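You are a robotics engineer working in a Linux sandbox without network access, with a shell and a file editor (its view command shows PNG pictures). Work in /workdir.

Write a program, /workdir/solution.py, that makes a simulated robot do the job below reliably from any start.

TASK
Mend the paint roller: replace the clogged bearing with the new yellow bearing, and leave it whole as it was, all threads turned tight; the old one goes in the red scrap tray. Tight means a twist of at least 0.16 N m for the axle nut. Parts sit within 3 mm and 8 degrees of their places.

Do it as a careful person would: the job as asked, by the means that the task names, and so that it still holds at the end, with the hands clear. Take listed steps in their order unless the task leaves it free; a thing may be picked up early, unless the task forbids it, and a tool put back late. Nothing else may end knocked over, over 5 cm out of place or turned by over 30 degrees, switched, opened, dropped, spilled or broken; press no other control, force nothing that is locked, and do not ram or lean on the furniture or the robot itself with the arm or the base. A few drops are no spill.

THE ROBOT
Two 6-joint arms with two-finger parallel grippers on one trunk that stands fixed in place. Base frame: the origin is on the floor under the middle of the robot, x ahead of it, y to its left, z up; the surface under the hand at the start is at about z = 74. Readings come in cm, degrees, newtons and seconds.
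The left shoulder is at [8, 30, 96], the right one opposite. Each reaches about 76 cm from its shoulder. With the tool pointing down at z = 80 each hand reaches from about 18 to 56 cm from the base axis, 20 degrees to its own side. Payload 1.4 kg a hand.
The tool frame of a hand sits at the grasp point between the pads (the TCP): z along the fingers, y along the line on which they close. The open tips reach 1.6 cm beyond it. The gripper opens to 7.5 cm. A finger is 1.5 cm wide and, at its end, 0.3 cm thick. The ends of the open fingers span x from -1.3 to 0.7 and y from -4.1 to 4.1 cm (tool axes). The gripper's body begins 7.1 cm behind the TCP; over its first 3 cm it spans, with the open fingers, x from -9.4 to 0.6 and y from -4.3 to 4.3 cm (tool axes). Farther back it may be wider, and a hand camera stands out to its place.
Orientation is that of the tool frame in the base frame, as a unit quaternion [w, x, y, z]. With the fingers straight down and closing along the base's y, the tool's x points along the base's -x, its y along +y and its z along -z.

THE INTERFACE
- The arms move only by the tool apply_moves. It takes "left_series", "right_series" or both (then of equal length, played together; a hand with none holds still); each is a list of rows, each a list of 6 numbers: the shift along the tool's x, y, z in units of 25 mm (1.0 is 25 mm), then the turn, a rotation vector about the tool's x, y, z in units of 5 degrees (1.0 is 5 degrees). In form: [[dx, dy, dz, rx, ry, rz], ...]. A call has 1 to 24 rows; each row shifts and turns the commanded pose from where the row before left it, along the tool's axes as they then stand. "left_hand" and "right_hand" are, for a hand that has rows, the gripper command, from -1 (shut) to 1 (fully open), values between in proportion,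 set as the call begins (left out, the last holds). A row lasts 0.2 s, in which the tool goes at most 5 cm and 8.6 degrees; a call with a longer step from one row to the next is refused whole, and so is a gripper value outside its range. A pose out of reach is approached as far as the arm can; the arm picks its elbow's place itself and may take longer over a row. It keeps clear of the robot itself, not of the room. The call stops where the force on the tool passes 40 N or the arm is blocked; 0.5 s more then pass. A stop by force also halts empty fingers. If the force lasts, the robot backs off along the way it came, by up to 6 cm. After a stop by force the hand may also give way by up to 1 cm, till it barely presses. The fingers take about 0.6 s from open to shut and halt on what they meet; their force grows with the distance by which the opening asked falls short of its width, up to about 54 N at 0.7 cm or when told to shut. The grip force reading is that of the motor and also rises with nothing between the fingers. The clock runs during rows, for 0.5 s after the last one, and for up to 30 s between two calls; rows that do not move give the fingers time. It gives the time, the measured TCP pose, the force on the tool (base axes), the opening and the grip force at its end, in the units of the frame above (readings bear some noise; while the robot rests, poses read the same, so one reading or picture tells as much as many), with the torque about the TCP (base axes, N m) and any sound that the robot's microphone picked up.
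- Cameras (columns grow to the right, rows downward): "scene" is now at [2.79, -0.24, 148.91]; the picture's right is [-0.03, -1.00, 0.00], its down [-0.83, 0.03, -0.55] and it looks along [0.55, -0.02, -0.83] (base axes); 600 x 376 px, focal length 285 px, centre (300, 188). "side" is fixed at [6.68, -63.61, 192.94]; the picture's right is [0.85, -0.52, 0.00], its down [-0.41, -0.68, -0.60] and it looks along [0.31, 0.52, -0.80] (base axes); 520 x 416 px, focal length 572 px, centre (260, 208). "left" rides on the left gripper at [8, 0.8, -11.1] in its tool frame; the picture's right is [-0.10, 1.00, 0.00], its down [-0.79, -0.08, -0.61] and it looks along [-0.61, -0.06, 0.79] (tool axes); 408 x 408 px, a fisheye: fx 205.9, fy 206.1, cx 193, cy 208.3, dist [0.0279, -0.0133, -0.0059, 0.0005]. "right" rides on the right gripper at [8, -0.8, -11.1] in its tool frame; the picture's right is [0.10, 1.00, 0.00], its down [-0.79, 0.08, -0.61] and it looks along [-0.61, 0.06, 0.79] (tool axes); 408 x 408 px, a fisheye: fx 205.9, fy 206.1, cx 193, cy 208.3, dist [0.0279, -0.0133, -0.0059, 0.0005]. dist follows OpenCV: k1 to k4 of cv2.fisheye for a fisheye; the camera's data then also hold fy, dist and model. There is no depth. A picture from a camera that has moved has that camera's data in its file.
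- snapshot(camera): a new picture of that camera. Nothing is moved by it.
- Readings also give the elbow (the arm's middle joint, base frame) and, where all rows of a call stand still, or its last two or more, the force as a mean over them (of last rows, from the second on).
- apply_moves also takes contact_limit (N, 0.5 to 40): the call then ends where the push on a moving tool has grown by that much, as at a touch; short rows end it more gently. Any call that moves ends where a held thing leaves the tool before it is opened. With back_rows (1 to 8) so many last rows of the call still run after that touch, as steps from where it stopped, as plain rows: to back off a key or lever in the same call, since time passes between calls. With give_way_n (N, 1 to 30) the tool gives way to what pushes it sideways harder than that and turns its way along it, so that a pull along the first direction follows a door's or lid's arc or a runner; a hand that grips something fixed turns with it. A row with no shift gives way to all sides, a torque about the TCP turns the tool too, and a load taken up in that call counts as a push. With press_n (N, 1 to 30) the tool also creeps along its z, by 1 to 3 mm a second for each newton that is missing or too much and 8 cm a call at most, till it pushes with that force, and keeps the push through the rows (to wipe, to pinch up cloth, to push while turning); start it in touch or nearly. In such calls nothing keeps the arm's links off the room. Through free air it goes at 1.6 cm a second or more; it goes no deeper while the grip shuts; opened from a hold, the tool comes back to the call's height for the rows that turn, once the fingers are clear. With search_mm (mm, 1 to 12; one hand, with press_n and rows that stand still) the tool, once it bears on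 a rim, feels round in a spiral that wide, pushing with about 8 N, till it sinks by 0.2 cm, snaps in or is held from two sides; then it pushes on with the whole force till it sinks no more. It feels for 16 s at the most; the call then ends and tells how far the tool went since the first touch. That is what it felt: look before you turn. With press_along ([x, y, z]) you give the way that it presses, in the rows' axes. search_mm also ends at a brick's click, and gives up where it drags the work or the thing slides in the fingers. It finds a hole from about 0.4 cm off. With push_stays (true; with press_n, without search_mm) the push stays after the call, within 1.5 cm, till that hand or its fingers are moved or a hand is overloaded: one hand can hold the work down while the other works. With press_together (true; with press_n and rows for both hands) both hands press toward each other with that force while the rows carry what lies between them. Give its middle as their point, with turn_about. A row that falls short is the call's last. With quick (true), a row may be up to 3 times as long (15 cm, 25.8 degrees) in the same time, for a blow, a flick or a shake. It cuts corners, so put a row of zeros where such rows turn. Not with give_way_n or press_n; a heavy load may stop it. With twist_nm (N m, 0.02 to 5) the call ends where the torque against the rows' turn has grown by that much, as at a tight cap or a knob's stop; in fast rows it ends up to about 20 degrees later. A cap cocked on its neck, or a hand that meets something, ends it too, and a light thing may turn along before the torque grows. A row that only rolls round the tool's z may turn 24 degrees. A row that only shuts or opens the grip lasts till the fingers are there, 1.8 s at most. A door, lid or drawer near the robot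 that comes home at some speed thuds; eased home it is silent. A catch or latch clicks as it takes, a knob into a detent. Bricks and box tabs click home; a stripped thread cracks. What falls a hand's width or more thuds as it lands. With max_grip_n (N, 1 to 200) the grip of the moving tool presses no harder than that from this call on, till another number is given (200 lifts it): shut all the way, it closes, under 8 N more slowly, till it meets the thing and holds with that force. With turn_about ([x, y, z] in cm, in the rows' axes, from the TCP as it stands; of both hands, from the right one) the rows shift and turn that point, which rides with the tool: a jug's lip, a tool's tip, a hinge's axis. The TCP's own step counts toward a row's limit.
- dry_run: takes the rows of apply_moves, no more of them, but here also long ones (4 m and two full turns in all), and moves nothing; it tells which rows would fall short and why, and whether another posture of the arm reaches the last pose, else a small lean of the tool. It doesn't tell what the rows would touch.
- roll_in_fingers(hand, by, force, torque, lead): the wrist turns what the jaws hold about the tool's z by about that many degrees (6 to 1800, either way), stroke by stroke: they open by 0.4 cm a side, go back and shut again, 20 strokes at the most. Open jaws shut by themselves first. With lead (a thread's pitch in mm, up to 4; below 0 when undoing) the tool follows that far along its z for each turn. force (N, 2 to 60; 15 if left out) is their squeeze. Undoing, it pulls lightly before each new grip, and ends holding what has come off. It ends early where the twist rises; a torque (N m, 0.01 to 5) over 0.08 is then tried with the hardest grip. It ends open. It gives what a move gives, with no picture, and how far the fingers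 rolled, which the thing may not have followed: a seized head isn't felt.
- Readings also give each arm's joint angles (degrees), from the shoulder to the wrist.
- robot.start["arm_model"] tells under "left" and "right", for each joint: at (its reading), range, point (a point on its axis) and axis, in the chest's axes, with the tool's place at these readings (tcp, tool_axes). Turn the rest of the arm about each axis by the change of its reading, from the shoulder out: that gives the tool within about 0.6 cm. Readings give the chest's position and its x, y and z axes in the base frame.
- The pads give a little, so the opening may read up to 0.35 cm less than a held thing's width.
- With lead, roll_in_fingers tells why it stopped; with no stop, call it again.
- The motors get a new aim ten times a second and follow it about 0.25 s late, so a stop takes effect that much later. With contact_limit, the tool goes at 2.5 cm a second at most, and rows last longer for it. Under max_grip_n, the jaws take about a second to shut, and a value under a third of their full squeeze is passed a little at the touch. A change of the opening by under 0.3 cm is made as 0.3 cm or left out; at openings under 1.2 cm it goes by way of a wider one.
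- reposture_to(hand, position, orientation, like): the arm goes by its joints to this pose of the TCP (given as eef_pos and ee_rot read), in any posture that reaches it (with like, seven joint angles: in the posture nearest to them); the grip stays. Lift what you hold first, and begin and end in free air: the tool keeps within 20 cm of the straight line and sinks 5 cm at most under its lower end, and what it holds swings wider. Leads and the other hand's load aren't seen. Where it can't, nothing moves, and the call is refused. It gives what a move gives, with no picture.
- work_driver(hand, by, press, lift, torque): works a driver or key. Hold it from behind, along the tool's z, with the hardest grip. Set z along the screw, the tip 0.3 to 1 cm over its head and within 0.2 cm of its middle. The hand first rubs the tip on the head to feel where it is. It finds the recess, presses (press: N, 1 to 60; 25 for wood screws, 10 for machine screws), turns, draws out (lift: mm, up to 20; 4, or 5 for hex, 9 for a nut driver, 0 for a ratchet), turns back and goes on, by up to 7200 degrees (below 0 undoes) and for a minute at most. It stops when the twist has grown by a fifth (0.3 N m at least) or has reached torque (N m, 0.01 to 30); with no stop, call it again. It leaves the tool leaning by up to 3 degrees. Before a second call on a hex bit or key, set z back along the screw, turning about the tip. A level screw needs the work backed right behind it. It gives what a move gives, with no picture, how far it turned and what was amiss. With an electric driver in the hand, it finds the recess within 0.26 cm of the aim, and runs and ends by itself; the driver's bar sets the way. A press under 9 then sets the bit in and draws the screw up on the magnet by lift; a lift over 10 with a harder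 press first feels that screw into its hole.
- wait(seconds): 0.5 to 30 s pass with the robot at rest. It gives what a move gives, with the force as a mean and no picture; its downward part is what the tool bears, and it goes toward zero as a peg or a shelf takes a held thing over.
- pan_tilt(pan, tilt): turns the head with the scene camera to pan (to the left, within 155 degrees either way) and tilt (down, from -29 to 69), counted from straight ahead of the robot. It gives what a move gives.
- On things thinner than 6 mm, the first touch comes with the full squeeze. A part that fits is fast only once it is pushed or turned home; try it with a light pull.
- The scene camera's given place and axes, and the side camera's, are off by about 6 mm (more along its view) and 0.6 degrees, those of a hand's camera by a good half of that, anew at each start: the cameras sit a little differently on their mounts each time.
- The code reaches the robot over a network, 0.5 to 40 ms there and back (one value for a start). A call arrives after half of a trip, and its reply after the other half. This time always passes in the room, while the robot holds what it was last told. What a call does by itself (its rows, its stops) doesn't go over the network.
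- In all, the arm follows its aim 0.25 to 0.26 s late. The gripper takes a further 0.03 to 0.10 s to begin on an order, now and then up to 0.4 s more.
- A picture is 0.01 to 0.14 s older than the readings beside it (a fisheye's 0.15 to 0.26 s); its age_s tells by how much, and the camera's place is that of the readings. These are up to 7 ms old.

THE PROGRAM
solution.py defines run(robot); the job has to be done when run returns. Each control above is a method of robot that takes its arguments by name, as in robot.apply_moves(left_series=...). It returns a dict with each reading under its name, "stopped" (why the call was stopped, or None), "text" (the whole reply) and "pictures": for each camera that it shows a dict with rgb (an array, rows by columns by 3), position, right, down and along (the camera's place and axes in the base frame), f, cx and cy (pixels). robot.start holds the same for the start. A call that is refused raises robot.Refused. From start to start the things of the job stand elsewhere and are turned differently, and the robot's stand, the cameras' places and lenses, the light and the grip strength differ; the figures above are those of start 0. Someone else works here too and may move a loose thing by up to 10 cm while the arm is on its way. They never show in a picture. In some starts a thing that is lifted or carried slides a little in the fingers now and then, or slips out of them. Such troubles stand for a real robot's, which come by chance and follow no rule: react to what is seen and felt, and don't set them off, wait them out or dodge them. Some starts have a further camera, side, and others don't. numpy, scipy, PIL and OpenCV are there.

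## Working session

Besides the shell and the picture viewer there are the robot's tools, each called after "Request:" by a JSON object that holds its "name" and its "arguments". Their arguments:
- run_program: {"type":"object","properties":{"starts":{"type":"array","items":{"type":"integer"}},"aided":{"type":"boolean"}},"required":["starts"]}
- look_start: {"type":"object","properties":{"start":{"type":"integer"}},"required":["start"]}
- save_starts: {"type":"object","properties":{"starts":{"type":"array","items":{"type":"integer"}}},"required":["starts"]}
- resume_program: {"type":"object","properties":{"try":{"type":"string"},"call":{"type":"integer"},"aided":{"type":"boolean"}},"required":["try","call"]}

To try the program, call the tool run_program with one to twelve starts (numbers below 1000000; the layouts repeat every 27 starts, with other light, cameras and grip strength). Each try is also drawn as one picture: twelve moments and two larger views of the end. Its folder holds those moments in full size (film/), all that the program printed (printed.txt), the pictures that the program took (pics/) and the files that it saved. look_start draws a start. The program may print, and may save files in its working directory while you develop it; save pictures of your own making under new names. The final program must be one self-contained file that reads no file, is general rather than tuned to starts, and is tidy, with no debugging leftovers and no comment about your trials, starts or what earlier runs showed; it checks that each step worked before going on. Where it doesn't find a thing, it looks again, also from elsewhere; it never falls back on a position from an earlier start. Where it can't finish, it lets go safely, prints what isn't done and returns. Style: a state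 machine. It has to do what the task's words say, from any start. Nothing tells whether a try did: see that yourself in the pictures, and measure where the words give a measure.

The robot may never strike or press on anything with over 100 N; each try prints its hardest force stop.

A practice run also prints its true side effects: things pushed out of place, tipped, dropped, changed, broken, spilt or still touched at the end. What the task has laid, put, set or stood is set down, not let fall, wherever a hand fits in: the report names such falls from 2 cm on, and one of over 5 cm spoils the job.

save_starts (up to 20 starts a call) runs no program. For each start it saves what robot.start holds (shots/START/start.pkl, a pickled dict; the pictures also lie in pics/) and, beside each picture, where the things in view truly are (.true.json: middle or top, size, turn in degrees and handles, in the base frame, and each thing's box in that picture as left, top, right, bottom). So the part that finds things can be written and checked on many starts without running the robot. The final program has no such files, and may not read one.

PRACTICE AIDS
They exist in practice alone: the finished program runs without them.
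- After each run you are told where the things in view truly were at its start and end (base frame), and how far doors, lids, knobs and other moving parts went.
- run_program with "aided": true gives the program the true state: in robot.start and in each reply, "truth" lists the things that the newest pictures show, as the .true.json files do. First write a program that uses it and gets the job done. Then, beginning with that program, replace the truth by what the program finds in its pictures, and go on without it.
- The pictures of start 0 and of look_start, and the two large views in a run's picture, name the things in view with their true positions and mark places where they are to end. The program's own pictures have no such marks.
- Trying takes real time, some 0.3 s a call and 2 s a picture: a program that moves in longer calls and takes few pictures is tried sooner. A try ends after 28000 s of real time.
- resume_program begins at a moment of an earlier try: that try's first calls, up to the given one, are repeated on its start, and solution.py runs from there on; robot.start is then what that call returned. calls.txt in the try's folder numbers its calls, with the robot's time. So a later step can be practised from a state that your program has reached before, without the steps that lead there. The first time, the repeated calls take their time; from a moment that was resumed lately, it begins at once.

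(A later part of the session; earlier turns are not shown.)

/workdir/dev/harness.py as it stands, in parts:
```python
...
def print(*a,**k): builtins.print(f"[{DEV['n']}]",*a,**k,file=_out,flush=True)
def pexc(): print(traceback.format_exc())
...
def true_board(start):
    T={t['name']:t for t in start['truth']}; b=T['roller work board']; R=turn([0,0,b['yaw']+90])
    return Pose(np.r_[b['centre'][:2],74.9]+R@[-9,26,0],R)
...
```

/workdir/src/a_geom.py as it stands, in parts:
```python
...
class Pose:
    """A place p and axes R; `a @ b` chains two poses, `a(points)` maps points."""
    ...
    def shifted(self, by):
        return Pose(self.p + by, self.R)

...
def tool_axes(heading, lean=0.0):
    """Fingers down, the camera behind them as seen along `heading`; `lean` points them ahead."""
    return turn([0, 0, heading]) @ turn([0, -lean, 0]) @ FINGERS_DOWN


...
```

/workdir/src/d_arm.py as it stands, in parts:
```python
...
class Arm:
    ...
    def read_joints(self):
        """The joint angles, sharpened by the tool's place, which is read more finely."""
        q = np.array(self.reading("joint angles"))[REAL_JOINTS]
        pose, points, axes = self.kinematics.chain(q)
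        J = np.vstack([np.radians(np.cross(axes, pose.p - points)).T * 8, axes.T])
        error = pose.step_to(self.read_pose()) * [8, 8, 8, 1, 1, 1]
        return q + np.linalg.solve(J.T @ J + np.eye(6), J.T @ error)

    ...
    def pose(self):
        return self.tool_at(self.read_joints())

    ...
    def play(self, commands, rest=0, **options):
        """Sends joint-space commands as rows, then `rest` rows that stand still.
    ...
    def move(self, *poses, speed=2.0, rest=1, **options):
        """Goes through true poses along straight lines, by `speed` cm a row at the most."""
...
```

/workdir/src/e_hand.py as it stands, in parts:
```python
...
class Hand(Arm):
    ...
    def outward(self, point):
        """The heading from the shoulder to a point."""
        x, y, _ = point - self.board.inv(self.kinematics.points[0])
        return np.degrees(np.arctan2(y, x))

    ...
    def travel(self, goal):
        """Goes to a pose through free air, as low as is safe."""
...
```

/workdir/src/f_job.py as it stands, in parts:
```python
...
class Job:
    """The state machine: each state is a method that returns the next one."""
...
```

```bash
cd /workdir && cat src/c_parts.py src/d_arm.py
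```

```text
# ---------------------------------------------------------------- the roller's parts

AXLE_TOP = 15.25
PAD = np.array([0.05, 0.0, 1.15])      # where the pads pinch a part, in the tool frame


def soft(x):
    return np.clip(0.5 + x, 0, 1)


def tints(view):
    """Each pixel's greenness, blueness and brightness: logarithms, counted from those of the board's wood."""
    if view.tints is None:
        r, g, b = np.moveaxis(np.log(blur(view.rgb, 0.7) + 10), 2, 0)
        tint = np.stack([g - r, b - (r + g) / 2, (r + g + b) / 3], -1)
        x, y = np.meshgrid(np.arange(-7, 25), np.arange(-44, -5))
        spots = np.c_[x.ravel(), y.ravel(), np.zeros(x.size)]
        wood = view.look_up(tint, view.project(spots[view.sees(spots, [])]))
        view.tints = tint - (np.median(wood, axis=0) if len(wood) > 20 else (-0.24, -0.5, 4.75))
    return np.moveaxis(view.tints, 2, 0)


def golden(green, blue, light):
    return np.maximum(soft((-0.22 - blue) / 0.25), soft((light - 0.35) / 0.2) * soft((0.15 - blue) / 0.1)) * soft((green + 0.25) / 0.15)


def orange(green, blue, light):
    return soft((-0.22 - green) / 0.2)


def black(green, blue, light):
    return soft((blue - 0.22) / 0.2) * soft((-0.4 - light) / 0.5)


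def cream(green, blue, light):
    return soft((blue - 0.15) / 0.15) * soft((light + 0.1) / 0.4) * soft((0.5 - blue) / 0.15)


def grey(green, blue, light):
    return soft((blue - 0.15) / 0.15) * soft((light + 0.3) / 0.4)


class Part:
    """A stack of cylinders (radius, from, to) about a bore; its pose is that of the middle of its underside.

    seat: its height on the axle; pinch: the pads' height on it; lean: the hand's lean as it takes it.
    """

    def __init__(self, name, pieces, bore, colour, seat, pinch, width, lean, force):
        self.name, self.pieces, self.bore, self.colour = name, pieces, bore, colour
        self.seat, self.pinch, self.width, self.lean, self.force = seat, pinch, width, lean, force
        self.radius, self.height = max(p[0] for p in pieces), max(p[2] for p in pieces)
        self.pose = None

    def solids(self, pose=None):
        return [Cylinder(pose or self.pose, *piece) for piece in self.pieces]

    def grip(self, lean=None):
        """Its pose in the tool frame when it is taken as planned."""
        axes = tool_axes(0, self.lean if lean is None else lean)
        return Pose(self.pinch * UP - axes @ PAD, axes).inv

    def edges(self, eye):
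        """Its silhouette and the rim of its bore in its own frame: points, tangents and outward directions."""
        edges = []
        for radius, low, high in self.pieces:
            ring = circle(int(20 + 14 * radius))
            for z, up in ((low, -UP), (high, UP)):
                edges.append(np.hstack([radius * ring + z * UP, np.cross(UP, ring), ring + up]))
            if np.hypot(*eye[:2]) > radius:
                for side in (-1, 1):
                    angle = np.arctan2(eye[1], eye[0]) + side * np.arccos(radius / np.hypot(*eye[:2]))
                    out = np.array([np.cos(angle), np.sin(angle), 0])
                    line = line_points(radius * out + low * UP, radius * out + high * UP, int((high - low) / 0.3) + 1)
                    edges.append(np.hstack([line, np.tile(np.r_[UP, out], (len(line), 1))]))
        edges = np.vstack(edges)
        for solid in self.solids(Pose()):
            edges = edges[~solid.hides(edges[:, :3], eye, 9.0)]
        if not -0.5 < eye[2] < self.height + 0.5:
            ring = circle(int(10 + 14 * self.bore))
            rim = self.bore * ring + (self.height if eye[2] > 0 else 0) * UP
            edges = np.vstack([edges, np.hstack([rim, np.cross(UP, ring), -ring])])
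        return edges[:, :3], edges[:, 3:6], edges[:, 6:]

    def fit(self, view, guess, spread, solids=()):
        """Its pose in a picture, near a guess with that spread (x, y, z, tilts; own axes), and how well it agrees."""
        def pose_at(step):
            return guess @ Pose(step[:3], turn([step[3], step[4], 0]))

        def outline(step):
            pose = pose_at(step)
            points, tangents, outward = self.edges(pose.inv(view.pose.p))
            seen = view.sees(pose(points), solids)
            normals = view.normals(points, tangents, outward, pose.inv @ view.pose)[seen]
            return lambda s: view.project(pose_at(s)(points[seen])) + s[5] * normals, normals

        likeness = self.colour(*tints(view))
        colours = blur(view.rgb, 0.6)
        step, _, agreement = fit_outline(view, outline, np.diag(np.r_[spread, 0.25] ** 2), likeness, colours, 7, 3.0,
                                         ((3, 1.2), (2, 0.6), (2, 0.4), (2, 0.4)))
        pixels_at, normals = outline(step)
        colour = view.look_up(likeness, pixels_at(step) - 2.5 * normals).mean() if len(normals) else 0.0
        return pose_at(step), agreement, colour


def circle(count):
    angles = np.arange(count) * 2 * np.pi / count
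    return np.c_[np.cos(angles), np.sin(angles), np.zeros(count)]


def roller_parts():
    bearing = ((2.35, 0, 0.5), (1.25, 0.5, 1.7))
    return (Part("clogged bearing", bearing, 0.45, grey, 3.0, 1.2, 2.5, -12, 20),
            Part("new bearing", bearing, 0.45, golden, 3.0, 1.2, 2.5, -12, 20),
            Part("core", ((1.77, 0, 10.0),), 1.45, orange, 3.5, 6.7, 3.5, 30, 20),
            Part("sleeve", ((2.72, 0.45, 9.45), (2.35, 0, 9.9)), 1.9, cream, 3.5, 6.7, 5.5, 30, 20),
            Part("end bearing", ((1.25, 0, 0.55), (2.35, 0.55, 1.1)), 0.47, black, 12.9, 1.13, 4.7, 10, 20),
            Part("nut", ((0.75, 0, 0.5), (1.33, 0.5, 1.5)), 0.4, golden, 14.0, 0.92, 2.65, 10, 20))


def frame_solids(plate):
    """The roller's frame: axle, wire, handle and base plate."""
    along = plate @ Pose((0, 0, 9.3), turn([0, 90, 0]))
    return [Cylinder(plate, 0.38, 0, AXLE_TOP), Cylinder(plate @ Pose((5.5, 0, 0)), 0.6, 0, 9.8), Cylinder(along, 1.8, 7, 20)]


# ---------------------------------------------------------------- an arm

class Trouble(Exception):
    """A step did not work; the state machine decides how to go on."""


class Stopped(Trouble):
    """The robot ended a move early."""


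class Link:
    """The robot, with its newest readings."""

    def __init__(self, robot):
        self.robot, self.reply = robot, robot.start

    def call(self, name, **arguments):
        try:
            reply = getattr(self.robot, name)(**arguments)
        except self.robot.Refused as refusal:
            raise Trouble(f"{name} was refused: {refusal}")
        if "left_eef_pos" in reply:
            self.reply = reply
        return reply

    def view(self, camera):
        return View(self.call("snapshot", camera=camera)["pictures"][camera])


class Arm:
    """Moves a hand to true poses in the work frame.

    A Kalman filter, fed by the hand camera's views of the board, learns how the readings differ from the truth.
    Its state: joint offsets, the joints' momentary play, the board's pose, the camera's mount, a momentary shift,
    and the place of the roller's base plate, which can creep on the board.
    """
    OFFSETS, PLAY, BOARD, MOUNT, SHIFT, PLATE = (slice(*s) for s in ((0, 6), (6, 12), (12, 18), (18, 24), (24, 27), (27, 30)))
    SPREAD = np.array([1.0, 1.2, 1.5, 2.5, 3.0, 2.0] + [0.2, 0.12, 0.15, 0.25, 0.25, 0.3]
                      + [0.8, 0.8, 0.5, 0.2, 0.2, 0.8] + [0.04] * 3 + [0.25] * 3 + [0.05] * 3 + [0.03, 0.03, 0.1])
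    PASSING = np.r_[6:12, 24:27]
    FRICTION = np.array([0.25, 0.85, 0.7, 0.6, 0.5, 0.5])      # about the degrees by which a joint trails its command

    def __init__(self, link, side):
        self.link, self.side = link, side
        self.kinematics = Kinematics(link.robot.start, side)
        self.home = self.command = self.aim = self.read_joints()
        self.sent = self.kinematics.pose(self.command)
        self.trail = np.array([-self.FRICTION, self.FRICTION])
        self.given_mounts = [self.read_pose().inv @ View(link.robot.start["pictures"][side]).pose]
        self.mount = self.given_mounts[0]
        self.board = Pose()
        self.state, self.covariance = np.zeros(30), np.diag(self.SPREAD ** 2)
        self.seen_from = self.command

    # -- readings

    def reading(self, name):
        return self.link.reply[f"{self.side}_{name}"]

    def read_pose(self):
        w, x, y, z = self.reading("ee_rot")
        return Pose(self.reading("eef_pos"), Rotation.from_quat([x, y, z, w]).as_matrix())

    def read_joints(self):
        """The joint angles, sharpened by the tool's place, which is read more finely."""
        q = np.array(self.reading("joint angles"))[REAL_JOINTS]
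        pose, points, axes = self.kinematics.chain(q)
        J = np.vstack([np.radians(np.cross(axes, pose.p - points)).T * 8, axes.T])
        error = pose.step_to(self.read_pose()) * [8, 8, 8, 1, 1, 1]
        return q + np.linalg.solve(J.T @ J + np.eye(6), J.T @ error)

    @property
    def width(self):
        return self.reading("width")

    # -- from readings to the truth and back

    def camera_at(self, q, state):
        flange = self.kinematics.pose(q + state[self.OFFSETS] + state[self.PLAY])
        tool = (self.board.nudged(state[self.BOARD]).inv @ flange).shifted(state[self.SHIFT])
        return tool @ self.mount.nudged(state[self.MOUNT])

    def tool_at(self, q):
        return self.camera_at(q, self.state) @ self.true_mount.inv

    @property
    def true_mount(self):
        return self.mount.nudged(self.state[self.MOUNT])

    @property
    def pose(self):
        return self.tool_at(self.read_joints())

    @property
    def plate(self):
        x, y, heading = self.state[self.PLATE]
        return upright(x, y, 0, heading)

    def joints_for(self, pose, seed=None):
        """The joint readings at which the tool truly has that pose, and the margin there (negative: out of reach)."""
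        error = self.state[self.OFFSETS] + self.state[self.PLAY]
        goal = self.board.nudged(self.state[self.BOARD]) @ pose.shifted(-self.state[self.SHIFT])
        q, reached = self.kinematics.solve(goal, (self.aim if seed is None else seed) + error)
        return q - error, self.kinematics.margin(q - error) if reached else -90.0

    # -- looking

    def calibrate_mount(self):
        mount, share = fit_mount(self.link.view(self.side), self.given_mounts[0], self.width)
        if share > 0.6:
            self.mount = mount
        return share > 0.6

    def take_view(self, solids):
        """Takes a picture, corrects the filter by it, and returns it with the camera's pose in the work frame."""
        self.link.call("wait", seconds=0.5)
        view = self.link.view(self.side)
        self.given_mounts.append(self.read_pose().inv @ view.pose)
        first = self.given_mounts[0]
        given = first.nudged(np.median([first.step_to(m) for m in self.given_mounts[:25]], axis=0))
        q = self.kinematics.solve(view.pose @ given.inv, self.read_joints())[0]
        self.age(q)
        guess, plate = self.camera_at(q, self.state), self.state[self.PLATE]

        def seen(state):
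            return np.r_[guess.step_to(self.camera_at(q, state)), state[self.PLATE] - plate]

        H = derivative(lambda d: seen(self.state + d), 30)
        spread = H @ self.covariance @ H.T
        view.free = hand_mask(view, self.true_mount, self.width)
        step, information, view.agreement = fit_camera(view, guess, plate, spread, solids)
        if view.agreement > 0.5:
            gain = self.covariance @ H.T @ np.linalg.inv(spread)
            after = np.linalg.inv(np.linalg.inv(spread) + information)
            self.covariance = self.covariance - gain @ (spread - after) @ gain.T
            for _ in range(2):
                self.state = self.state + gain @ (step - seen(self.state))
        view.pose = self.camera_at(q, self.state)
        view.tool = view.pose @ self.true_mount.inv
        return view

    def age(self, q):
        """Forgets the play the more, the farther the arm has gone since the last picture."""
        keep, noise = np.ones(30), np.zeros(30)
        keep[self.PASSING] = 0.9 * np.exp(-np.abs(q - self.seen_from).max() / 20)
        noise[self.PLATE] = 1.0
        self.seen_from = q
        self.state = self.state * keep
        self.covariance = self.covariance * np.outer(keep, keep) + np.diag((1 - keep ** 2 + noise ** 2) * self.SPREAD ** 2)

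    # -- moving

    def play(self, commands, rest=0, **options):
        """Sends joint-space commands as rows, then `rest` rows that stand still.

        The robot takes rows to 0.1 mm and 0.01 degrees, so they are rounded here, where the rounding can be made up for.
        """
        commands = list(commands)
        commands += [commands[-1] if commands else self.command] * rest
        for first in range(0, len(commands), 24):
            rows, sent = [], self.sent
            for q in commands[first:first + 24]:
                step = sent.inv @ self.kinematics.pose(q)
                shift, rotation = step.p.round(2), turn_of(step.R).round(2)
                rows.append([*(shift / 2.5).tolist(), *(rotation / 5).tolist()])
                sent = sent @ Pose(shift, turn(rotation))
            reply = self.link.call("apply_moves", **{f"{self.side}_series": rows}, **options)
            self.command, self.sent = q, sent
            if reply["stopped"]:
                self.command = self.aim = self.read_joints()
                self.sent = self.kinematics.pose(self.command)
                raise Stopped(f"the {self.side} arm was stopped: {reply['stopped']}")

    def trail_range(self, share):
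        """That share of the range within which the joints trail their commands."""
        middle, half = self.trail.mean(0), (self.trail[1] - self.trail[0]) / 2
        return middle - share * half, middle + share * half

    def learn_trail(self, last_way):
        """Notes how far the joints that have just gone some way through free air trail their commands."""
        moved = np.array([last_way < -1.0, last_way > 1.0])
        self.trail += 0.25 * moved * (self.command - self.read_joints() - self.trail)
        self.trail[1] = np.maximum(self.trail[1], self.trail[0] + 0.5 * self.FRICTION)

    def follow(self, path, rest=1, **options):
        """Goes through joint readings, one a row, leading each joint by most of its friction."""
        lead, commands = self.command - self.aim, []
        for q in path:
            lead = np.clip(lead + 3 * (q - self.aim), *self.trail_range(0.85))
            commands.append(q + lead)
            self.aim = q
        self.play(commands, rest, **options)

    def move(self, *poses, speed=2.0, rest=1, **options):
        """Goes through true poses along straight lines, by `speed` cm a row at the most."""
        here, path = self.tool_at(self.aim), [self.aim]
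        for pose in poses:
            way = here.step_to(pose)
            count = int(max(np.linalg.norm(way[:3]) / speed, np.linalg.norm(way[3:]) / min(8.0, 3 * speed))) + 1
            for k in range(1, count + 1):
                q, margin = self.joints_for(here.nudged(way * k / count), path[-1])
                if margin < 0:
                    raise Trouble(f"a pose is out of the {self.side} arm's reach")
                path.append(q)
            here = pose
        self.follow(path[1:], rest, **options)

    def settle(self, pose, within=0.05, height=0.1, tries=10):
        """Works the friction lag off until the readings put the tool at the pose; returns what is left."""
        self.aim = self.joints_for(pose)[0]
        gain = np.full(6, 0.8)
        for _ in range(tries):
            error = self.pose.step_to(pose)
            if np.hypot(*error[:2]) < within and abs(error[2]) < height and np.linalg.norm(error[3:]) < 0.4 + 4 * within:
                break
            q = self.read_joints()
            wanted = self.aim - q
            step = np.clip(gain * wanted, -0.4 * self.FRICTION - abs(wanted), 0.4 * self.FRICTION + abs(wanted))
            self.play([q + np.clip(self.command + step - q, *self.trail_range(2.8))])
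            left = (self.aim - self.read_joints()) * np.sign(wanted)
            gain = np.where((left > 0.7 * abs(wanted)) & (left > 0.08), np.minimum(1.6 * gain, 2.5), 0.7)
        return self.pose.step_to(pose)

    def set_opening(self, width, **options):
        self.play([], 3, **{f"{self.side}_hand": float(np.clip(width / 3.75 - 1, -1, 1))}, **options)
```

```bash
cd /workdir && cat src/e_hand.py
```

```text
# ---------------------------------------------------------------- a hand at the bench

def hand_balls(width):
    """Centres in the tool frame, and radii, of balls that cover the gripper, the wrist and the camera."""
    balls = []
    for z in np.arange(1.4, -6.3, -0.95):
        back, thick = min(0.0, 1.03 * z - 1.4), 0.3 * (2.2 - z)
        for x in np.linspace(0.7 - thick / 2, back + thick / 2, int(2 + (0.7 - back) / (thick + 0.5))):
            balls += [(x, side * (width + thick) / 2, z, thick / 2 + 0.15) for side in (-1, 1)]
    balls += [(x, y, -8.6, 1.7) for x in np.linspace(-8, -0.9, 4) for y in np.linspace(-3, 3, 5)]
    balls += [(-4.4, 0, z, 3.6) for z in (-12, -15, -18, -21, -24)] + [(-8.4, 0, -16.6, 4)]
    balls += [(x, 0, -13.2, 1.5) for x in (1, 3, 5)] + [(8.4, 0, -12.2, 3.0)]
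    balls = np.array(balls)
    return balls[:, :3], balls[:, 3]


class Bench:
    """What stands where; `stack` lists the parts on the axle from below."""

    def __init__(self):
        self.parts = self.clogged, self.new, self.core, self.sleeve, self.end_bearing, self.nut = roller_parts()
        self.stack = [self.clogged, self.core, self.sleeve, self.end_bearing, self.nut]
        for part in self.stack:
            part.pose = upright(0, 0, part.seat)
        self.tray = None


class Hand(Arm):
    """An arm that knows the bench: it keeps clear of things, and takes and sets down parts."""
    ROW_WEIGHTS = np.array([1.0, 1.0, 0.7, 0.45, 0.4, 0.4])     # bounds on the tool's way, in cm for a joint's degree

    def __init__(self, link, side, bench):
        super().__init__(link, side)
        self.bench, self.held, self.grip = bench, None, None

    def solids(self, *but):
        solids = frame_solids(self.plate)
        for part in self.bench.parts:
            if part.pose is not None and part not in but:
                solids += part.solids()
        if self.bench.tray is not None and self.bench.tray not in but:
            solids.append(Cylinder(self.bench.tray, 6.5, 0, 2.2))
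        return solids

    # -- planning

    def outward(self, point):
        """The heading from the shoulder to a point."""
        x, y, _ = point - self.board.inv(self.kinematics.points[0])
        return np.degrees(np.arctan2(y, x))

    def reach(self, pose):
        """As joints_for, whatever the arm's posture is now."""
        outward = self.outward(pose.p)
        swing, roll = wrapped(outward - self.outward(self.tool_at(self.home).p)), wrapped(heading_of(pose) - outward)
        first, last = np.sign(self.kinematics.axes[[0, 5], 2])
        return self.joints_for(pose, np.array([self.home[0] + first * swing, 35, 80, 45, 90, last * roll]))

    def clearance(self, poses, width, solids, load=None):
        """The least room that the hand, and the part in it, have at each of the poses."""
        centres, radii = hand_balls(width)
        if load is not None:
            heights = np.linspace(0.5, load.height - 0.5, int(load.height) + 1)
            rims = np.vstack([circle(10) * (load.radius - 0.5) + z * UP for z in heights])
            centres, radii = np.vstack([centres, self.grip(rims)]), np.r_[radii, np.full(len(rims), 0.6)]
        points = np.vstack([pose(centres) for pose in poses])
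        room = np.min([solid.distance(points) for solid in solids] + [BOARD[1] - points[:, 0], 4 * points[:, 2]], axis=0)
        return (room.reshape(len(poses), -1) - radii).min(1)

    def can_reach(self, place, grip):
        return any(self.reach(upright(*place + 3 * UP, self.outward(place) + roll) @ grip.inv)[1] > 6 for roll in (0, 105))

    def best_heading(self, place, grip, rise, width, solids):
        """The heading at which a part with that grip is best reached at a place and above it, and a score (usable from 0)."""
        best = (None, -9.0)
        for roll in range(-110, 111, 10):
            heading = self.outward(place) + roll
            tool = upright(*place, heading) @ grip.inv
            margin = self.reach(tool.shifted(rise * UP))[1]
            if margin > 2:
                margin = min(margin, self.reach(tool)[1])
                room = self.clearance([tool.shifted(z * UP) for z in np.linspace(0, rise, 4)], width, solids).min()
                score = min((margin - 2) / 10, (room - 0.5) / 2, 1.0) * (1 - abs(roll) / 1000)
                if score > best[1]:
                    best = (heading, score)
        return best

    def raised(self, pose, z):
        """The joint readings for a pose raised to a height, drawn in and leant as far as the reach asks."""
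        heading = turn([0, 0, self.outward(pose.p)])
        for k in range(12):
            q, margin = self.reach(pose.nudged(np.r_[heading @ (-k, 0, max(z - pose.p[2], 0)), heading @ (0, -2 * k, 0)]))
            if margin > 2:
                return q
        raise Trouble(f"the {self.side} arm cannot rise that far")

    def travel(self, goal):
        """Goes to a pose through free air, as low as is safe."""
        here, (end, margin) = self.tool_at(self.aim), self.reach(goal)
        if margin < 0:
            raise Trouble(f"a pose is out of the {self.side} arm's reach")
        solids = self.solids(self.held)
        for z in range(0, 37, 3):
            path = [self.aim]
            for q in (self.raised(here, z), self.raised(goal, z), end) if z else (end,):
                path += list(np.linspace(path[-1], q, int(abs(q - path[-1]) @ self.ROW_WEIGHTS / 3) + 2)[1:])
            poses = [self.tool_at(q) for q in path]
            room = self.clearance(poses, self.width, solids, self.held)
            gone = np.r_[0, np.cumsum(abs(np.diff(path, axis=0)) @ self.ROW_WEIGHTS)]
            if (room > np.minimum(np.minimum(room[0] + gone / 20, room[-1] + (gone[-1] - gone) / 20) - 0.3, 2.0)).all():
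                self.follow(path[1:])
                return self.learn_trail(path[-1] - path[max(-3, -len(path))])
        raise Trouble(f"the {self.side} hand finds no free way")

    # -- seeing parts

    def look(self):
        if self.held:
            self.held.pose = self.pose @ self.grip
        return self.take_view(self.solids())

    def measure(self, part, view, spread=0.3):
        """Finds a standing part near where it was; tells whether it is there."""
        pose, agreement, colour = part.fit(view, part.pose, (spread, spread, 0.04, 0.3, 0.3), self.solids(part))
        found = agreement > 0.45 and colour > 0.45
        if found:
            part.pose = upright(*pose.p[:2], part.pose.p[2])
        return found

    def held_pose(self):
        """Looks where the held part is, and how it lies in the fingers."""
        view, part = self.look(), self.held
        pose, agreement, colour = part.fit(view, view.tool @ self.grip, (0.1, 0.03, 0.05, 0.3, 0.7), self.solids(part))
        if agreement > 0.45 and colour > 0.45:
            self.grip = view.tool.inv @ pose
        part.pose = view.tool @ self.grip
        return part.pose

    # -- taking and setting down

    def opening_for(self, part):
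        return min(part.width + 2.0, 7.5)

    def rise_for(self, part):
        """How far the hand has to rise from its grasp till the fingertips are above the part, and above the axle."""
        top = AXLE_TOP - part.pose.p[2] if part in self.bench.stack else part.height
        return max(top, part.height) - part.pinch + 2.0

    def plan_grasp(self, part, lean=None):
        beside = self.solids(part) if part not in self.bench.stack else self.solids(*self.bench.stack)[1:]
        return self.best_heading(part.pose.p, part.grip(lean), self.rise_for(part), self.opening_for(part), beside)

    def plan_release(self, place):
        part = self.held
        rise = max(part.height - part.pinch + 2.0, 2.5)
        return self.best_heading(place, self.grip, rise, self.opening_for(part), self.solids(part, self.bench.tray))

    def approach(self, part, lean=None):
        """Brings the open fingers round a part, wherever it has got to; returns their heading."""
        for _ in range(5):
            heading, score = self.plan_grasp(part, lean)
            if score < 0:
                raise Trouble(f"the {self.side} hand cannot get at the {part.name}")
            expected = part.pose.p
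            self.set_opening(self.opening_for(part))
            self.travel(upright(*expected + self.rise_for(part) * UP, heading) @ part.grip(lean).inv)
            if not self.measure(part, self.look()):
                raise Trouble(f"the {part.name} is not where it was")
            if np.linalg.norm(part.pose.p - expected) < 1.0:
                break
        grasp = upright(*part.pose.p, heading) @ part.grip(lean).inv
        self.settle(grasp.shifted(self.rise_for(part) * UP), 0.15, 0.5)
        self.move(grasp.shifted(0.6 * UP), speed=1.0)
        for _ in range(2):
            self.settle(grasp.shifted(0.3 * UP), 0.1, 0.3, 4)
            if not self.measure(part, self.look(), 0.15):
                raise Trouble(f"the {part.name} is not between the fingers")
            before, grasp = grasp, upright(*part.pose.p, heading) @ part.grip(lean).inv
            if np.linalg.norm(self.pose.p[:2] - grasp.p[:2]) < 0.25:
                break
        self.settle(grasp, 0.07, 0.07)
        return heading

    def shut_on(self, part, force=None):
        self.set_opening(0, max_grip_n=force or part.force)
        self.play([], 1)
        if abs(self.width - part.width + 0.1) > 0.45:
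            self.set_opening(self.opening_for(part))
            raise Trouble(f"the fingers missed the {part.name}")

    def hold(self, part):
        """Notes how a standing part lies in the fingers that have shut on it."""
        view = self.look()
        part.pose = upright(*part.pose.p, heading_of(view.tool))
        pose = part.fit(view, part.pose, (0.15, 0.15, 0.04, 0.3, 0.3), self.solids(part))[0]
        self.held, self.grip = part, view.tool.inv @ pose

    def take(self, part, lean=None):
        for _ in range(3):
            self.approach(part, lean)
            self.shut_on(part)
            self.hold(part)
            x, _, z = (part.grip(lean).inv @ self.grip).p
            if abs(x) < 0.3 and abs(z) < (0.15 if part.height < 5 else 0.6):
                return
            self.let_go(part.pose)
        raise Trouble(f"the fingers get no good hold of the {part.name}")

    def carry(self, pose, speed=0.6):
        self.move(pose @ self.grip.inv, speed=speed)

    def align(self, pose, within=0.06, looks=4):
        """Brings the held part to a pose by sight."""
        for _ in range(looks):
            self.settle(pose @ self.grip.inv, 0.7 * within, 0.15)
            error = self.held_pose().step_to(pose)
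            if np.hypot(*error[:2]) < within and abs(error[2]) < 0.25 and np.hypot(*error[3:5]) < 1.0:
                break

    def let_go(self, place):
        """Opens where the part stands, and rises clear of it."""
        part, tool = self.held, self.pose
        self.set_opening(self.opening_for(part))
        part.pose, self.held = place, None
        self.move(tool.shifted(self.rise_for(part) * UP), speed=0.8)

    def set_down(self, place):
        """Stands the held part on a place, from just above it."""
        part = self.held
        heading, score = self.plan_release(place)
        if score < 0:
            raise Trouble(f"the {self.side} hand cannot set the {part.name} down there")
        self.travel(upright(*place + 2.5 * UP, heading) @ self.grip.inv)
        self.held_pose()
        self.carry(upright(*place + 0.6 * UP, heading))
        self.align(upright(*place + 0.5 * UP, heading), 0.2, 2)
        self.carry(upright(*place - 0.25 * UP, heading), 0.25)
        pose = self.held_pose()
        self.let_go(upright(*pose.p[:2], place[2]))
        if not self.measure(part, self.look()):
            raise Trouble(f"the {part.name} does not stand where it was set down")
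```

```bash
cd /workdir && cat src/f_job.py dev/harness.py dev/aided.py dev/build.sh dev/lib.py dev/calls.py
```

```text
# ---------------------------------------------------------------- the job

PITCH = 0.15
THREAD = 0.87          # how far the nut rises till it is off
STROKE = 150.0
RISE = PITCH * STROKE / 360


class Job:
    """The state machine: each state is a method that returns the next one."""

    def __init__(self, robot):
        self.link, self.bench = Link(robot), Bench()
        self.hands = [Hand(self.link, side, self.bench) for side in ("left", "right")]
        self.hand = None
        self.threaded, self.tight, self.scrapped = True, False, False

    def run(self):
        state = self.survey
        while state:
            state = state()

    def choose(self):
        bench = self.bench
        wanted = [bench.new, bench.core, bench.sleeve, bench.end_bearing, bench.nut]
        if bench.stack != wanted[:len(bench.stack)]:
            return self.unscrew if self.threaded else self.take_off
        if bench.stack != wanted:
            self.part = wanted[len(bench.stack)]
            return self.put_on
        if not self.tight:
            return self.screw_on
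        if not self.scrapped:
            return self.scrap
        return self.finish

    def on_axle(self, z, heading=0.0):
        return upright(*self.hand.plate.p[:2], z, heading)

    def free_spot(self, hand, receiver=None):
        """A place on the board for the part in a hand, with room round it; `receiver` has to reach it too."""
        part = hand.held
        x, y = np.meshgrid(np.arange(BOARD[0] + 4, 16, 1.0), np.arange(-44, PLATE[2] - 3.9, 1.0))
        spots = np.c_[x.ravel(), y.ravel(), np.zeros(x.size)]
        things = [(p.pose.p, p.radius, p.height + p.pose.p[2]) for p in self.bench.parts if p is not part and p.pose]
        things += [(hand.plate((x, 0, 0)), 2.0, 10.0) for x in range(0, 20, 3)] + [(self.bench.tray.p, 8.0, 2.2)]
        room = np.min([(np.linalg.norm((spots - place)[:, :2], axis=1) - radius - part.radius)
                       / (9.0 if max(top, part.height) > 5 else 3.5) for place, radius, top in things], axis=0)
        score = np.minimum(room, 1.0) - np.linalg.norm(spots, axis=1) / 200
        for spot in spots[np.argsort(-score)][:(room > 0.3).sum()]:
            if all(h.can_reach(spot, grip) for h, grip in ((hand, hand.grip), (receiver, part.grip(25))) if h):
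                if hand.plan_release(spot)[1] > 0.4:
                    return spot
        if receiver:
            return self.free_spot(hand)
        raise Trouble(f"there is no free place for the {part.name}")

    def turn_wrist(self, to, rise=0.0, step=7.5, **options):
        """Turns the hand about the nut to an angle from the middle of its range, in rows of `step` degrees."""
        hand, nut = self.hand, self.bench.nut
        middle = hand.outward(nut.pose.p)
        now = wrapped(heading_of(hand.tool_at(hand.aim)) - middle)
        poses = [upright(*nut.pose.p + k * rise * UP, middle + now + k * (to - now)) @ nut.grip().inv
                 for k in np.linspace(0, 1, int(abs(to - now) / step) + 2)[1:]]
        hand.move(*poses, speed=2.7, **options)
        return poses[-1]

    def regrip_nut(self, angle, force):
        hand, nut = self.hand, self.bench.nut
        hand.set_opening(nut.width + 1.0)
        hand.settle(self.turn_wrist(angle), 0.1, 0.1, 3)
        hand.shut_on(nut, force)

    def nut_is_free(self):
        """A light pull tells whether the nut has left its thread."""
        hand = self.hand
        tool, before = hand.tool_at(hand.aim), hand.pose.p[2]
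        hand.move(tool.shifted(0.7 * UP), speed=0.4)
        free = hand.pose.p[2] - before > 0.3
        if not free:
            hand.move(tool)
        return free

    def unscrew(self):
        hand, nut = self.hand, self.bench.nut
        hand.approach(nut)
        for count in range(40):
            self.regrip_nut(-STROKE / 2, 50)
            self.turn_wrist(STROKE / 2, RISE)
            nut.pose = nut.pose.shifted(RISE * UP)
            if nut.pose.p[2] > nut.seat + THREAD + 0.05 and count % 2 == 0:
                hand.hold(nut)
                if self.nut_is_free():
                    self.threaded = False
                    return self.lift_off
                hand.held = None
            if count % 4 == 3:
                hand.measure(nut, hand.look(), 0.1)
        raise Trouble("the nut does not come off")

    def take_off(self):
        self.hand.take(self.bench.stack[-1])
        return self.lift_off

    def lift_off(self):
        hand, bench = self.hand, self.bench
        part = hand.held
        start = hand.pose @ hand.grip
        heading = heading_of(hand.pose)
        top = AXLE_TOP + 0.8
        step = 2.0 if part is bench.sleeve else 4.0
        for z in np.linspace(start.p[2], top, int((top - start.p[2]) / step) + 2)[1:]:
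            goal = upright(*start.p[:2], z, heading)
            hand.carry(goal, 0.5)
            if z < top:
                hand.align(goal, 0.12, 2)
        bench.stack.pop()
        hand.held_pose()
        hand.set_down(self.free_spot(hand, self.hands[1] if part is bench.clogged else None))
        return self.choose

    def slip_over(self, place, entry, heading, depth=0.6):
        """Lowers the held part past an edge at the height `entry`; where it catches, it lifts and tries beside."""
        hand = self.hand
        for count in range(14):
            angle, off = 2.4 * count, 0.055 * np.sqrt(max(count - 1, 0))
            aim = upright(*place + off * np.array([np.cos(angle), np.sin(angle)]), entry, heading)
            hand.carry(aim.shifted(0.3 * UP), 0.3)
            hand.align(aim.shifted(0.2 * UP), 0.05, 3)
            hand.carry(aim.shifted(-depth * UP), 0.15)
            if hand.held_pose().p[2] < entry - 0.4 * depth:
                return
        raise Trouble(f"the {hand.held.name} does not go on")

    def put_on(self):
        hand, bench, part = self.hand, self.bench, self.part
        place = (bench.core.pose if part is bench.sleeve else hand.plate).p[:2]
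        hand.take(part)
        hand.carry(part.pose.shifted(2.5 * UP))
        hand.held_pose()
        seat = np.r_[place, part.seat]
        beside = hand.solids(part, *bench.stack)[1:]
        heading, score = hand.best_heading(seat, hand.grip, AXLE_TOP + 0.8 - part.seat, hand.opening_for(part), beside)
        hand.travel(upright(*place, AXLE_TOP + 1.0, heading) @ hand.grip.inv)
        hand.align(upright(*place, AXLE_TOP + 0.8, heading), 0.15, 2)
        if part is bench.nut:
            self.slip_over(place, AXLE_TOP, heading)
            bench.stack.append(part)
            return self.screw_on
        entries = {bench.core: [4.7], bench.sleeve: [13.5]}.get(part, [AXLE_TOP])
        for entry in entries:
            self.slip_over(place, entry, heading)
        z = (hand.pose @ hand.grip).p[2]
        for z in np.linspace(z, part.seat + 0.3, int((z - part.seat) / 3) + 2)[1:]:
            hand.carry(upright(*place, z, heading), 0.4)
            hand.align(upright(*place, z, heading), 0.1, 2)
        hand.carry(upright(*place, part.seat - 0.3, heading), 0.2)
        pose = hand.held_pose()
        bench.stack.append(part)
        hand.let_go(upright(*pose.p[:2], part.seat))
        hand.measure(part, hand.look())
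        return self.choose

    def screw_on(self):
        hand, nut = self.hand, self.bench.nut
        hand.held, nut.pose = None, self.on_axle(nut.seat + THREAD - 0.1)
        for count in range(22):
            if count:
                self.regrip_nut(STROKE / 2, 15)
            try:
                self.turn_wrist(-STROKE / 2, -RISE, 5.0, twist_nm=0.12)
            except Stopped:
                break
            nut.pose.p[2] = max(nut.pose.p[2] - RISE, nut.seat)
            hand.measure(nut, hand.look(), 0.1)
        hand.measure(nut, hand.look(), 0.1)
        self.regrip_nut(20, 50)
        for angle in range(19, -20, -1):
            self.turn_wrist(angle)
            if abs(hand.reading("ft_torque")[2]) > 0.45:
                break
        hand.held = nut
        hand.let_go(nut.pose)
        self.tight = True
        return self.choose

    def scrap(self):
        self.scrapped = True
        return self.choose

    def finish(self):
        self.hand.look()

# ---- dev harness
import pickle, time, traceback, builtins, functools
np.set_printoptions(precision=2, suppress=True, linewidth=220)
LOG=[]; DEV={'truth':[],'B':None,'n':0,'depth':0}
_out=open('out.txt','w')
def print(*a,**k): builtins.print(f"[{DEV['n']}]",*a,**k,file=_out,flush=True)
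def pexc(): print(traceback.format_exc())
_call=Link.call
def _logged(self,name,**k):
    r=_call(self,name,**k); DEV['n']+=1; LOG.append(('call',name,k,r))
    if name=='snapshot': DEV['truth']=r.get('truth',[])
    if r.get('stopped'): print('STOPPED',r['stopped'])
    for l in r.get('text','').split('\n'):
        if 'sound' in l.lower() or 'heard' in l.lower(): print('SOUND',l)
    return r
Link.call=_logged
_look=Arm.take_view
def _look2(self,*a,**k):
    v=_look(self,*a,**k)
    parts={p.name:(p.pose.p.copy(),p.pose.R.copy()) for p in self.bench.parts if p.pose is not None}
    LOG.append(('look',self.side,dict(pose=(v.pose.p,v.pose.R),tool=(v.tool.p,v.tool.R),agree=v.agreement,width=self.width,state=self.state.copy(),n=DEV['n'],parts=parts,held=self.held and self.held.name),None))
    if v.agreement<0.6: print('   low board agreement',round(v.agreement,2))
    return v
Arm.take_view=_look2
NAMES={'nut':'axle nut','end bearing':'black end','sleeve':'sleeve','core':'core','clogged bearing':'clogged','new bearing':'new yellow'}
def true_of(part):
    for t in DEV['truth']:
        if NAMES[part.name] in t['name'] and 'centre' in t: return DEV['B'].inv(t['centre']),t['tilt'],t['foot_top_z'][0]-74.9
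_fit=Part.fit
def _fit2(self,view,guess,*a,**k):
    r=_fit(self,view,guess,*a,**k); t=true_of(self) if DEV['B'] else None
    c=r[0]((0,0,self.height/2))
    print('     fit',self.name,r[0].p,'tilt %.1f'%angle_between(r[0].R[:,2],UP),'moved',r[0].p-guess.p,'agree %.2f col %.2f'%r[1:3],*(('| err',c-t[0],'tilt',t[1],'foot %.1f'%t[2]) if t else ()))
    return r
Part.fit=_fit2
def trace(cls,*names):
    for name in names:
        def wrap(f,name=name):
            @functools.wraps(f)
            def g(self,*a,**k):
                print(' '*DEV['depth']+name,*[x.name if isinstance(x,Part) else x.p if isinstance(x,Pose) else x.side if isinstance(x,Arm) else x for x in a])
                DEV['depth']+=1
                try: return f(self,*a,**k)
                finally: DEV['depth']-=1
            return g
        if hasattr(cls,name): setattr(cls,name,wrap(getattr(cls,name)))
def after(cls,*names):
    for name in names:
        def wrap(f,name=name):
            def g(self,*a,**k):
                r=f(self,*a,**k); show(self if isinstance(self,Arm) else self.hand,'    after '+name); return r
            return g
        if hasattr(cls,name): setattr(cls,name,wrap(getattr(cls,name)))
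def true_board(start):
    T={t['name']:t for t in start['truth']}; b=T['roller work board']; R=turn([0,0,b['yaw']+90])
    return Pose(np.r_[b['centre'][:2],74.9]+R@[-9,26,0],R)
def show(a,tag=''):
    p=a.pose@a.grip if a.held else a.pose; print(tag,'part' if a.held else 'tcp',p.p,'lag',(a.command-a.read_joints()).round(1),'F',a.reading('wrist_force'),'T',a.reading('ft_torque'),'w',a.width,a.reading('finger_force'))
def devsave(robot): pickle.dump({'start':robot.start,'log':LOG},open('log.pkl','wb'))
trace(Job,'survey','unscrew','take_off','lift_off','put_on','slip_over','screw_on','scrap','finish')
trace(Hand,'approach','set_down','let_go','align','travel')
after(Hand,'shut_on','carry'); after(Job,'turn_wrist','nut_is_free')
_settle=Arm.settle
def _settle2(self,pose,*a,**k):
    n=DEV['n']; e0=self.pose.step_to(pose); e=_settle(self,pose,*a,**k); print('      settle',DEV['n']-n,'calls',e0[:3],'->',e[:3],'%.1f deg'%np.linalg.norm(e[3:])); return e
Arm.settle=_settle2
def run(robot):
    try:
        if 'truth' in robot.start: DEV['B']=true_board(robot.start)
        Job(robot).run()
    except Exception: pexc()
    finally: devsave(robot)
def survey(self):
    start=self.link.robot.start; B=true_board(start); T={t['name']:t for t in start['truth']}
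    for h in self.hands:
        h.board=B; h.move(h.pose.shifted(B.R.T@[-3,0,7]))
    self.bench.new.pose=upright(*B.inv(T['new yellow bearing']['centre'])[:2],0)
    self.bench.tray=upright(8,-51.5,0)
    a=self.hand=max(self.hands,key=lambda h:h.plan_grasp(self.bench.nut)[1])
    print('mount',a.calibrate_mount(),a.given_mounts[0].step_to(a.mount))
    hd=a.outward(np.zeros(3))
    for pos,h,l in (((-3,0,22),0,15),((-2,0,21),50,12),((-2,0,21),-50,12),((-2,0,20),0,10)):
        a.travel(Pose(turn([0,0,hd])@pos,turn([0,0,hd])@turn([0,-l,0])@tool_axes(h))); v=a.look()
    print('state',v.agreement,a.state[:6])
    return self.choose
Job.survey=survey
#!/bin/bash
cd /workdir; cat src/*.py dev/harness.py "$@" > solution.py; python3 -m py_compile solution.py
import sys,pickle,glob,json
for f in sorted(glob.glob('/workdir/src/*.py')): exec(open(f).read())
from PIL import Image, ImageDraw
np.set_printoptions(precision=2, suppress=True, linewidth=220)
def load(run):
    d=glob.glob(f'/workdir/runs/{run}*')[0]; return pickle.load(open(d+'/log.pkl','rb'))
def looks(L):
    out=[]; pic=None
    for x in L['log']:
        if x[0]=='call' and x[1]=='snapshot': pic=x
        if x[0]=='look':
            v=View(pic[3]['pictures'][x[1]]); v.read=v.pose; m=x[2]; v.pose=Pose(*m['pose']); v.tool=Pose(*m['tool']); v.n=m['n']; v.width=m['width']; v.agreement=m['agree']; v.side=x[1]
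            v.truth=pic[3].get('truth',[]); v.mount=v.tool.inv@v.pose; v.free=hand_mask(v,v.mount,v.width); v.meta=m; out.append(v)
    return out
def true_board(start):
    T={t['name']:t for t in start['truth']}; b=T['roller work board']; R=turn([0,0,b['yaw']+90])
    return Pose(np.r_[b['centre'][:2],74.9]+R@[-9,26,0],R)
def rect(v,origin,ex,ey,half=3.2,res=.02,grid=.5):
    t=np.arange(-half,half+1e-6,res); P=np.array(origin,float)+t[None,:,None]*np.array(ex)+t[::-1,None,None]*np.array(ey)
    px=v.project(P).astype(np.float32); im=cv2.remap(v.rgb,px[...,0],px[...,1],cv2.INTER_CUBIC).clip(0,255).astype(np.uint8)
    n=len(t)
    if grid:
        for g in np.arange(-int(half/grid),int(half/grid)+1)*grid:
            k=int(round((g+half)/res)); w=3 if abs(g-round(g))>.01 else 6
            im[n//2-w:n//2+w,k]=(0,255,0); im[k,n//2-w:n//2+w]=(0,255,0)
    return im
def plan(v,c,**k): return rect(v,c,(1,0,0),(0,1,0),**k)
def elev(v,c,**k):
    d=np.array(c)-v.pose.p; d[2]=0; d=unit(d); return rect(v,c,np.cross(d,UP),UP,**k)
def tile(ims,cols,path='/tmp/m.png',labels=None):
    h=max(i.shape[0] for i in ims); w=max(i.shape[1] for i in ims); W=np.zeros((h*((len(ims)+cols-1)//cols),w*min(cols,len(ims)),3),np.uint8)
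    for k,i in enumerate(ims):
        i=np.ascontiguousarray(i).clip(0,255).astype(np.uint8)
        if labels: cv2.putText(i,str(labels[k]),(3,12),0,.4,(0,255,0))
        W[(k//cols)*h:(k//cols)*h+i.shape[0],(k%cols)*w:(k%cols)*w+i.shape[1]]=i
    Image.fromarray(W).save(path)
import sys,pickle
for f in ('a_geom',): exec(open(f'/workdir/src/{f}.py').read())
np.set_printoptions(precision=2, suppress=True, linewidth=220)
L=pickle.load(open(sys.argv[1]+'/log.pkl','rb')); a,b=int(sys.argv[2]),int(sys.argv[3]); h=sys.argv[4] if len(sys.argv)>4 else 'left'
def rp(r):
    w,x,y,z=r[h+'_ee_rot']; return Pose(r[h+'_eef_pos'],Rotation.from_quat([x,y,z,w]).as_matrix())
n=0; C=rp(L['start'])
for x in L['log']:
    if x[0]!='call': continue
    n+=1
    _,name,k,r=x
    s=k.get(h+'_series')
    for row in s or []: C=C@Pose(np.array(row[:3])*2.5,turn(np.array(row[3:])*5))
    if not a<=n<=b or name in('snapshot','wait','pan_tilt'): continue
    print(n,(len(s),round(float(np.abs(s).sum()),1),k.get(h+'_hand')) if s else (name,k),r['clock'],r[h+'_eef_pos'],'cmd-read',rp(r).step_to(C),'F',r[h+'_wrist_force'],r[h+'_width'],r['stopped'] or '', [l for l in r['text'].split('\n')[1:] if not l.startswith(('left','right','chest','head'))] or '')
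```

View /workdir/start0/pics/000_scene.png

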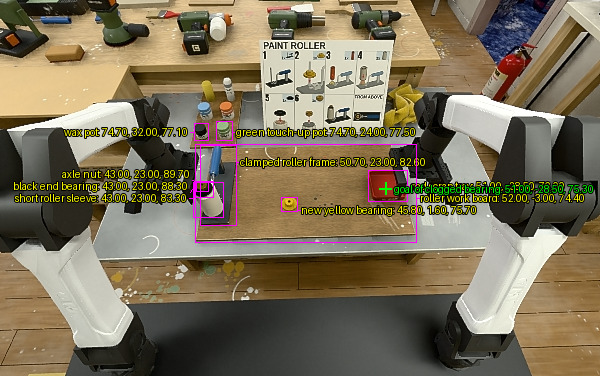

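```bash
cd /workdir && cat > dev/e10.py <<'EOF'
def run(robot):
  try:
    job=Job(robot); start=robot.start; B=true_board(start); DEV['B']=B
    for h in job.hands: h.board=B
    a=job.hands[0]; a.move(a.pose.shifted(B.R.T@[-3,0,7]))
    hd=a.outward(np.zeros(3))
    a.travel(Pose((0,0,20),tool_axes(hd,10)))
    q0=a.aim.copy(); F=a.FRICTION; rec=[]
    def go(tag,cmds,rest=0):
        b=a.read_joints(); a.play(cmds,rest); r=a.read_joints(); rec.append((tag,np.array(cmds)-q0,b-q0,r-q0))
    go('init',[q0],2)
    for k in list(range(0,30))+list(range(30,-30,-1))+list(range(-30,1)): go('stair',[q0+k*0.12*F])
    mid=np.array([0,-.2,-.1,0,0,0])
    for h in (1.0,1.2,1.4,1.6,1.8,2.0,2.3,2.6,3.0,3.5):
        for s in (1,1,1,-1,-1,-1):
            q=a.read_joints(); go('pulse%.1f'%(h*s),[q+mid+s*h*F,q+mid])
    rng=np.random.default_rng(0)
    for v in (0.1,0.2,0.4,0.8):
        for s in (1,-1):
            for rep in range(4):
                n=int(round(2.4/v)); go('back',[q0-s*(2.4+rng.uniform(0,.6))*F],1)
                go('ramp%.1f_%d'%(v,s),[q0+s*F*(1-v*k) for k in range(n-1,-1,-1)])
    for per,n,amp in ((2,20,4),(4,24,2.5),(3,24,3)):
        for rep in range(8):
            go('back',[q0+rng.uniform(-3,3,6)*F],1)
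            go('dith%d'%per,[q0+amp*F*(1-k/(n-1))*np.cos(2*np.pi*k/per) for k in range(n)])
    pickle.dump(rec,open('rec.pkl','wb'))
  except Exception: pexc()
EOF
dev/build.sh dev/e10.py
```

```text
(no output)
```

Request:
{"name": "run_program", "arguments": {"starts": [10], "aided": true}}

```text
start 10: the program ran to its end; ended at 145 s after 180 calls; force stops 0; side effects: none; picture: runs/018_start10/film.png
truly, at the start (base frame, cm): new yellow bearing middle [43.2, 0.7, 75.7], turned 127.0 degrees; short roller sleeve middle [43.0, 23.0, 83.3], turned -90.0 degrees; black end bearing middle [43.0, 23.0, 88.3], turned -90.0 degrees; axle nut middle [43.0, 23.0, 89.7], turned -90.0 degrees; clogged bearing middle [43.0, 23.0, 78.7], turned -90.0 degrees; roller scrap top [51.0, -28.5, 75.3], turned -90.0 degrees; red scrap tray middle [51.0, -28.5, 76.0], turned -90.0 degrees; clamped roller frame middle [50.7, 23.0, 82.6], turned -90.0 degrees; roller work board middle [52.0, -3.0, 74.4], turned -90.0 degrees; wax pot middle [74.7, 32.0, 77.1], turned -90.0 degrees; green touch-up pot middle [74.7, 24.0, 77.5], turned -90.0 degrees
truly, at the end (base frame, cm): new yellow bearing middle [43.2, 0.7, 75.7], turned 127.0 degrees; short roller sleeve middle [43.0, 23.0, 83.3], turned -90.0 degrees; black end bearing middle [43.0, 23.0, 88.3], turned -90.0 degrees; axle nut middle [43.0, 23.0, 89.7], turned -90.0 degrees; clogged bearing middle [43.0, 23.0, 78.7], turned -90.0 degrees; roller scrap top [51.0, -28.5, 75.3], turned -90.0 degrees; red scrap tray middle [51.0, -28.5, 76.0], turned -90.0 degrees; clamped roller frame middle [50.7, 23.0, 82.6], turned -90.0 degrees; roller work board middle [52.0, -3.0, 74.4], turned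 -90.0 degrees; green touch-up pot middle [74.7, 24.0, 77.5], turned -90.0 degrees; wax pot middle [74.7, 32.0, 77.1], turned -90.0 degrees; orange touch-up pot middle [84.7, 24.0, 77.5], turned -90.0 degrees
```

```bash
cd /workdir && cat runs/018_start10/out.txt | tail -20; ls runs/018_start10
```

```text
Refused: row 1 steps farther than a row can; nothing moved

During handling of the above exception, another exception occurred:

Traceback (most recent call last):
  File "solution.py", line 1244, in run
    q=a.read_joints(); go('pulse%.1f'%(h*s),[q+mid+s*h*F,q+mid])
                       ~~^^^^^^^^^^^^^^^^^^^^^^^^^^^^^^^^^^^^^^^
  File "solution.py", line 1238, in go
    b=a.read_joints(); a.play(cmds,rest); r=a.read_joints(); rec.append((tag,np.array(cmds)-q0,b-q0,r-q0))
                       ~~~~~~^^^^^^^^^^^
  File "solution.py", line 660, in play
    reply = self.link.call("apply_moves", **{f"{self.side}_series": rows}, **options)
  File "solution.py", line 1166, in _logged
    r=_call(self,name,**k); DEV['n']+=1; LOG.append(('call',name,k,r))
  File "solution.py", line 514, in call
    raise Trouble(f"{name} was refused: {refusal}")
<run_path>.Trouble: apply_moves was refused: row 1 steps farther than a row can; nothing moved

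calls.txt
film
film.png
out.txt
pics
printed.txt
solution.py
```

```bash
cd /workdir && python3 - <<'EOF'
import re
s=open('dev/e10.py').read()
s=s.replace("for h in (1.0,1.2,1.4,1.6,1.8,2.0,2.3,2.6,3.0,3.5):","for h in (1.0,1.2,1.4,1.6,1.8,2.0,2.3,2.6):")
s=s.replace("F=a.FRICTION;","F=a.FRICTION*np.array([1,-1,1,1,1,1]);")
s=s.replace("b=a.read_joints(); a.play(cmds,rest); r=a.read_joints();","""b=a.read_joints()
        try: a.play(cmds,rest)
        except Trouble as e: print(tag,e); return
        r=a.read_joints();""")
s=s.replace("(2,20,4),(4,24,2.5),(3,24,3)","(2,20,1.6),(4,24,2.2),(3,24,1.8)")
open('dev/e10.py','w').write(s)
EOF
dev/build.sh dev/e10.py
```

```text
(no output)
```

Request:
{"name": "run_program", "arguments": {"starts": [10], "aided": true}}

```text
start 10: the program ran to its end; ended at 399 s after 284 calls; force stops 0; side effects: none; picture: runs/019_start10/film.png
truly, at the start (base frame, cm): new yellow bearing middle [43.2, 0.7, 75.7], turned 127.0 degrees; short roller sleeve middle [43.0, 23.0, 83.3], turned -90.0 degrees; black end bearing middle [43.0, 23.0, 88.3], turned -90.0 degrees; axle nut middle [43.0, 23.0, 89.7], turned -90.0 degrees; clogged bearing middle [43.0, 23.0, 78.7], turned -90.0 degrees; roller scrap top [51.0, -28.5, 75.3], turned -90.0 degrees; red scrap tray middle [51.0, -28.5, 76.0], turned -90.0 degrees; clamped roller frame middle [50.7, 23.0, 82.6], turned -90.0 degrees; roller work board middle [52.0, -3.0, 74.4], turned -90.0 degrees; wax pot middle [74.7, 32.0, 77.1], turned -90.0 degrees; green touch-up pot middle [74.7, 24.0, 77.5], turned -90.0 degrees
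truly, at the end (base frame, cm): new yellow bearing middle [43.2, 0.7, 75.7], turned 127.0 degrees; short roller sleeve middle [43.0, 23.0, 83.3], turned -90.0 degrees; black end bearing middle [43.0, 23.0, 88.3], turned -90.0 degrees; axle nut middle [43.0, 23.0, 89.7], turned -90.0 degrees; clogged bearing middle [43.0, 23.0, 78.7], turned -90.0 degrees; roller scrap top [51.0, -28.5, 75.3], turned -90.0 degrees; red scrap tray middle [51.0, -28.5, 76.0], turned -90.0 degrees; clamped roller frame middle [50.7, 23.0, 82.6], turned -90.0 degrees; roller work board middle [52.0, -3.0, 74.4], turned -90.0 degrees; green touch-up pot middle [74.7, 24.0, 77.5], turned -90.0 degrees; wax pot middle [74.7, 32.0, 77.1], turned -90.0 degrees
```

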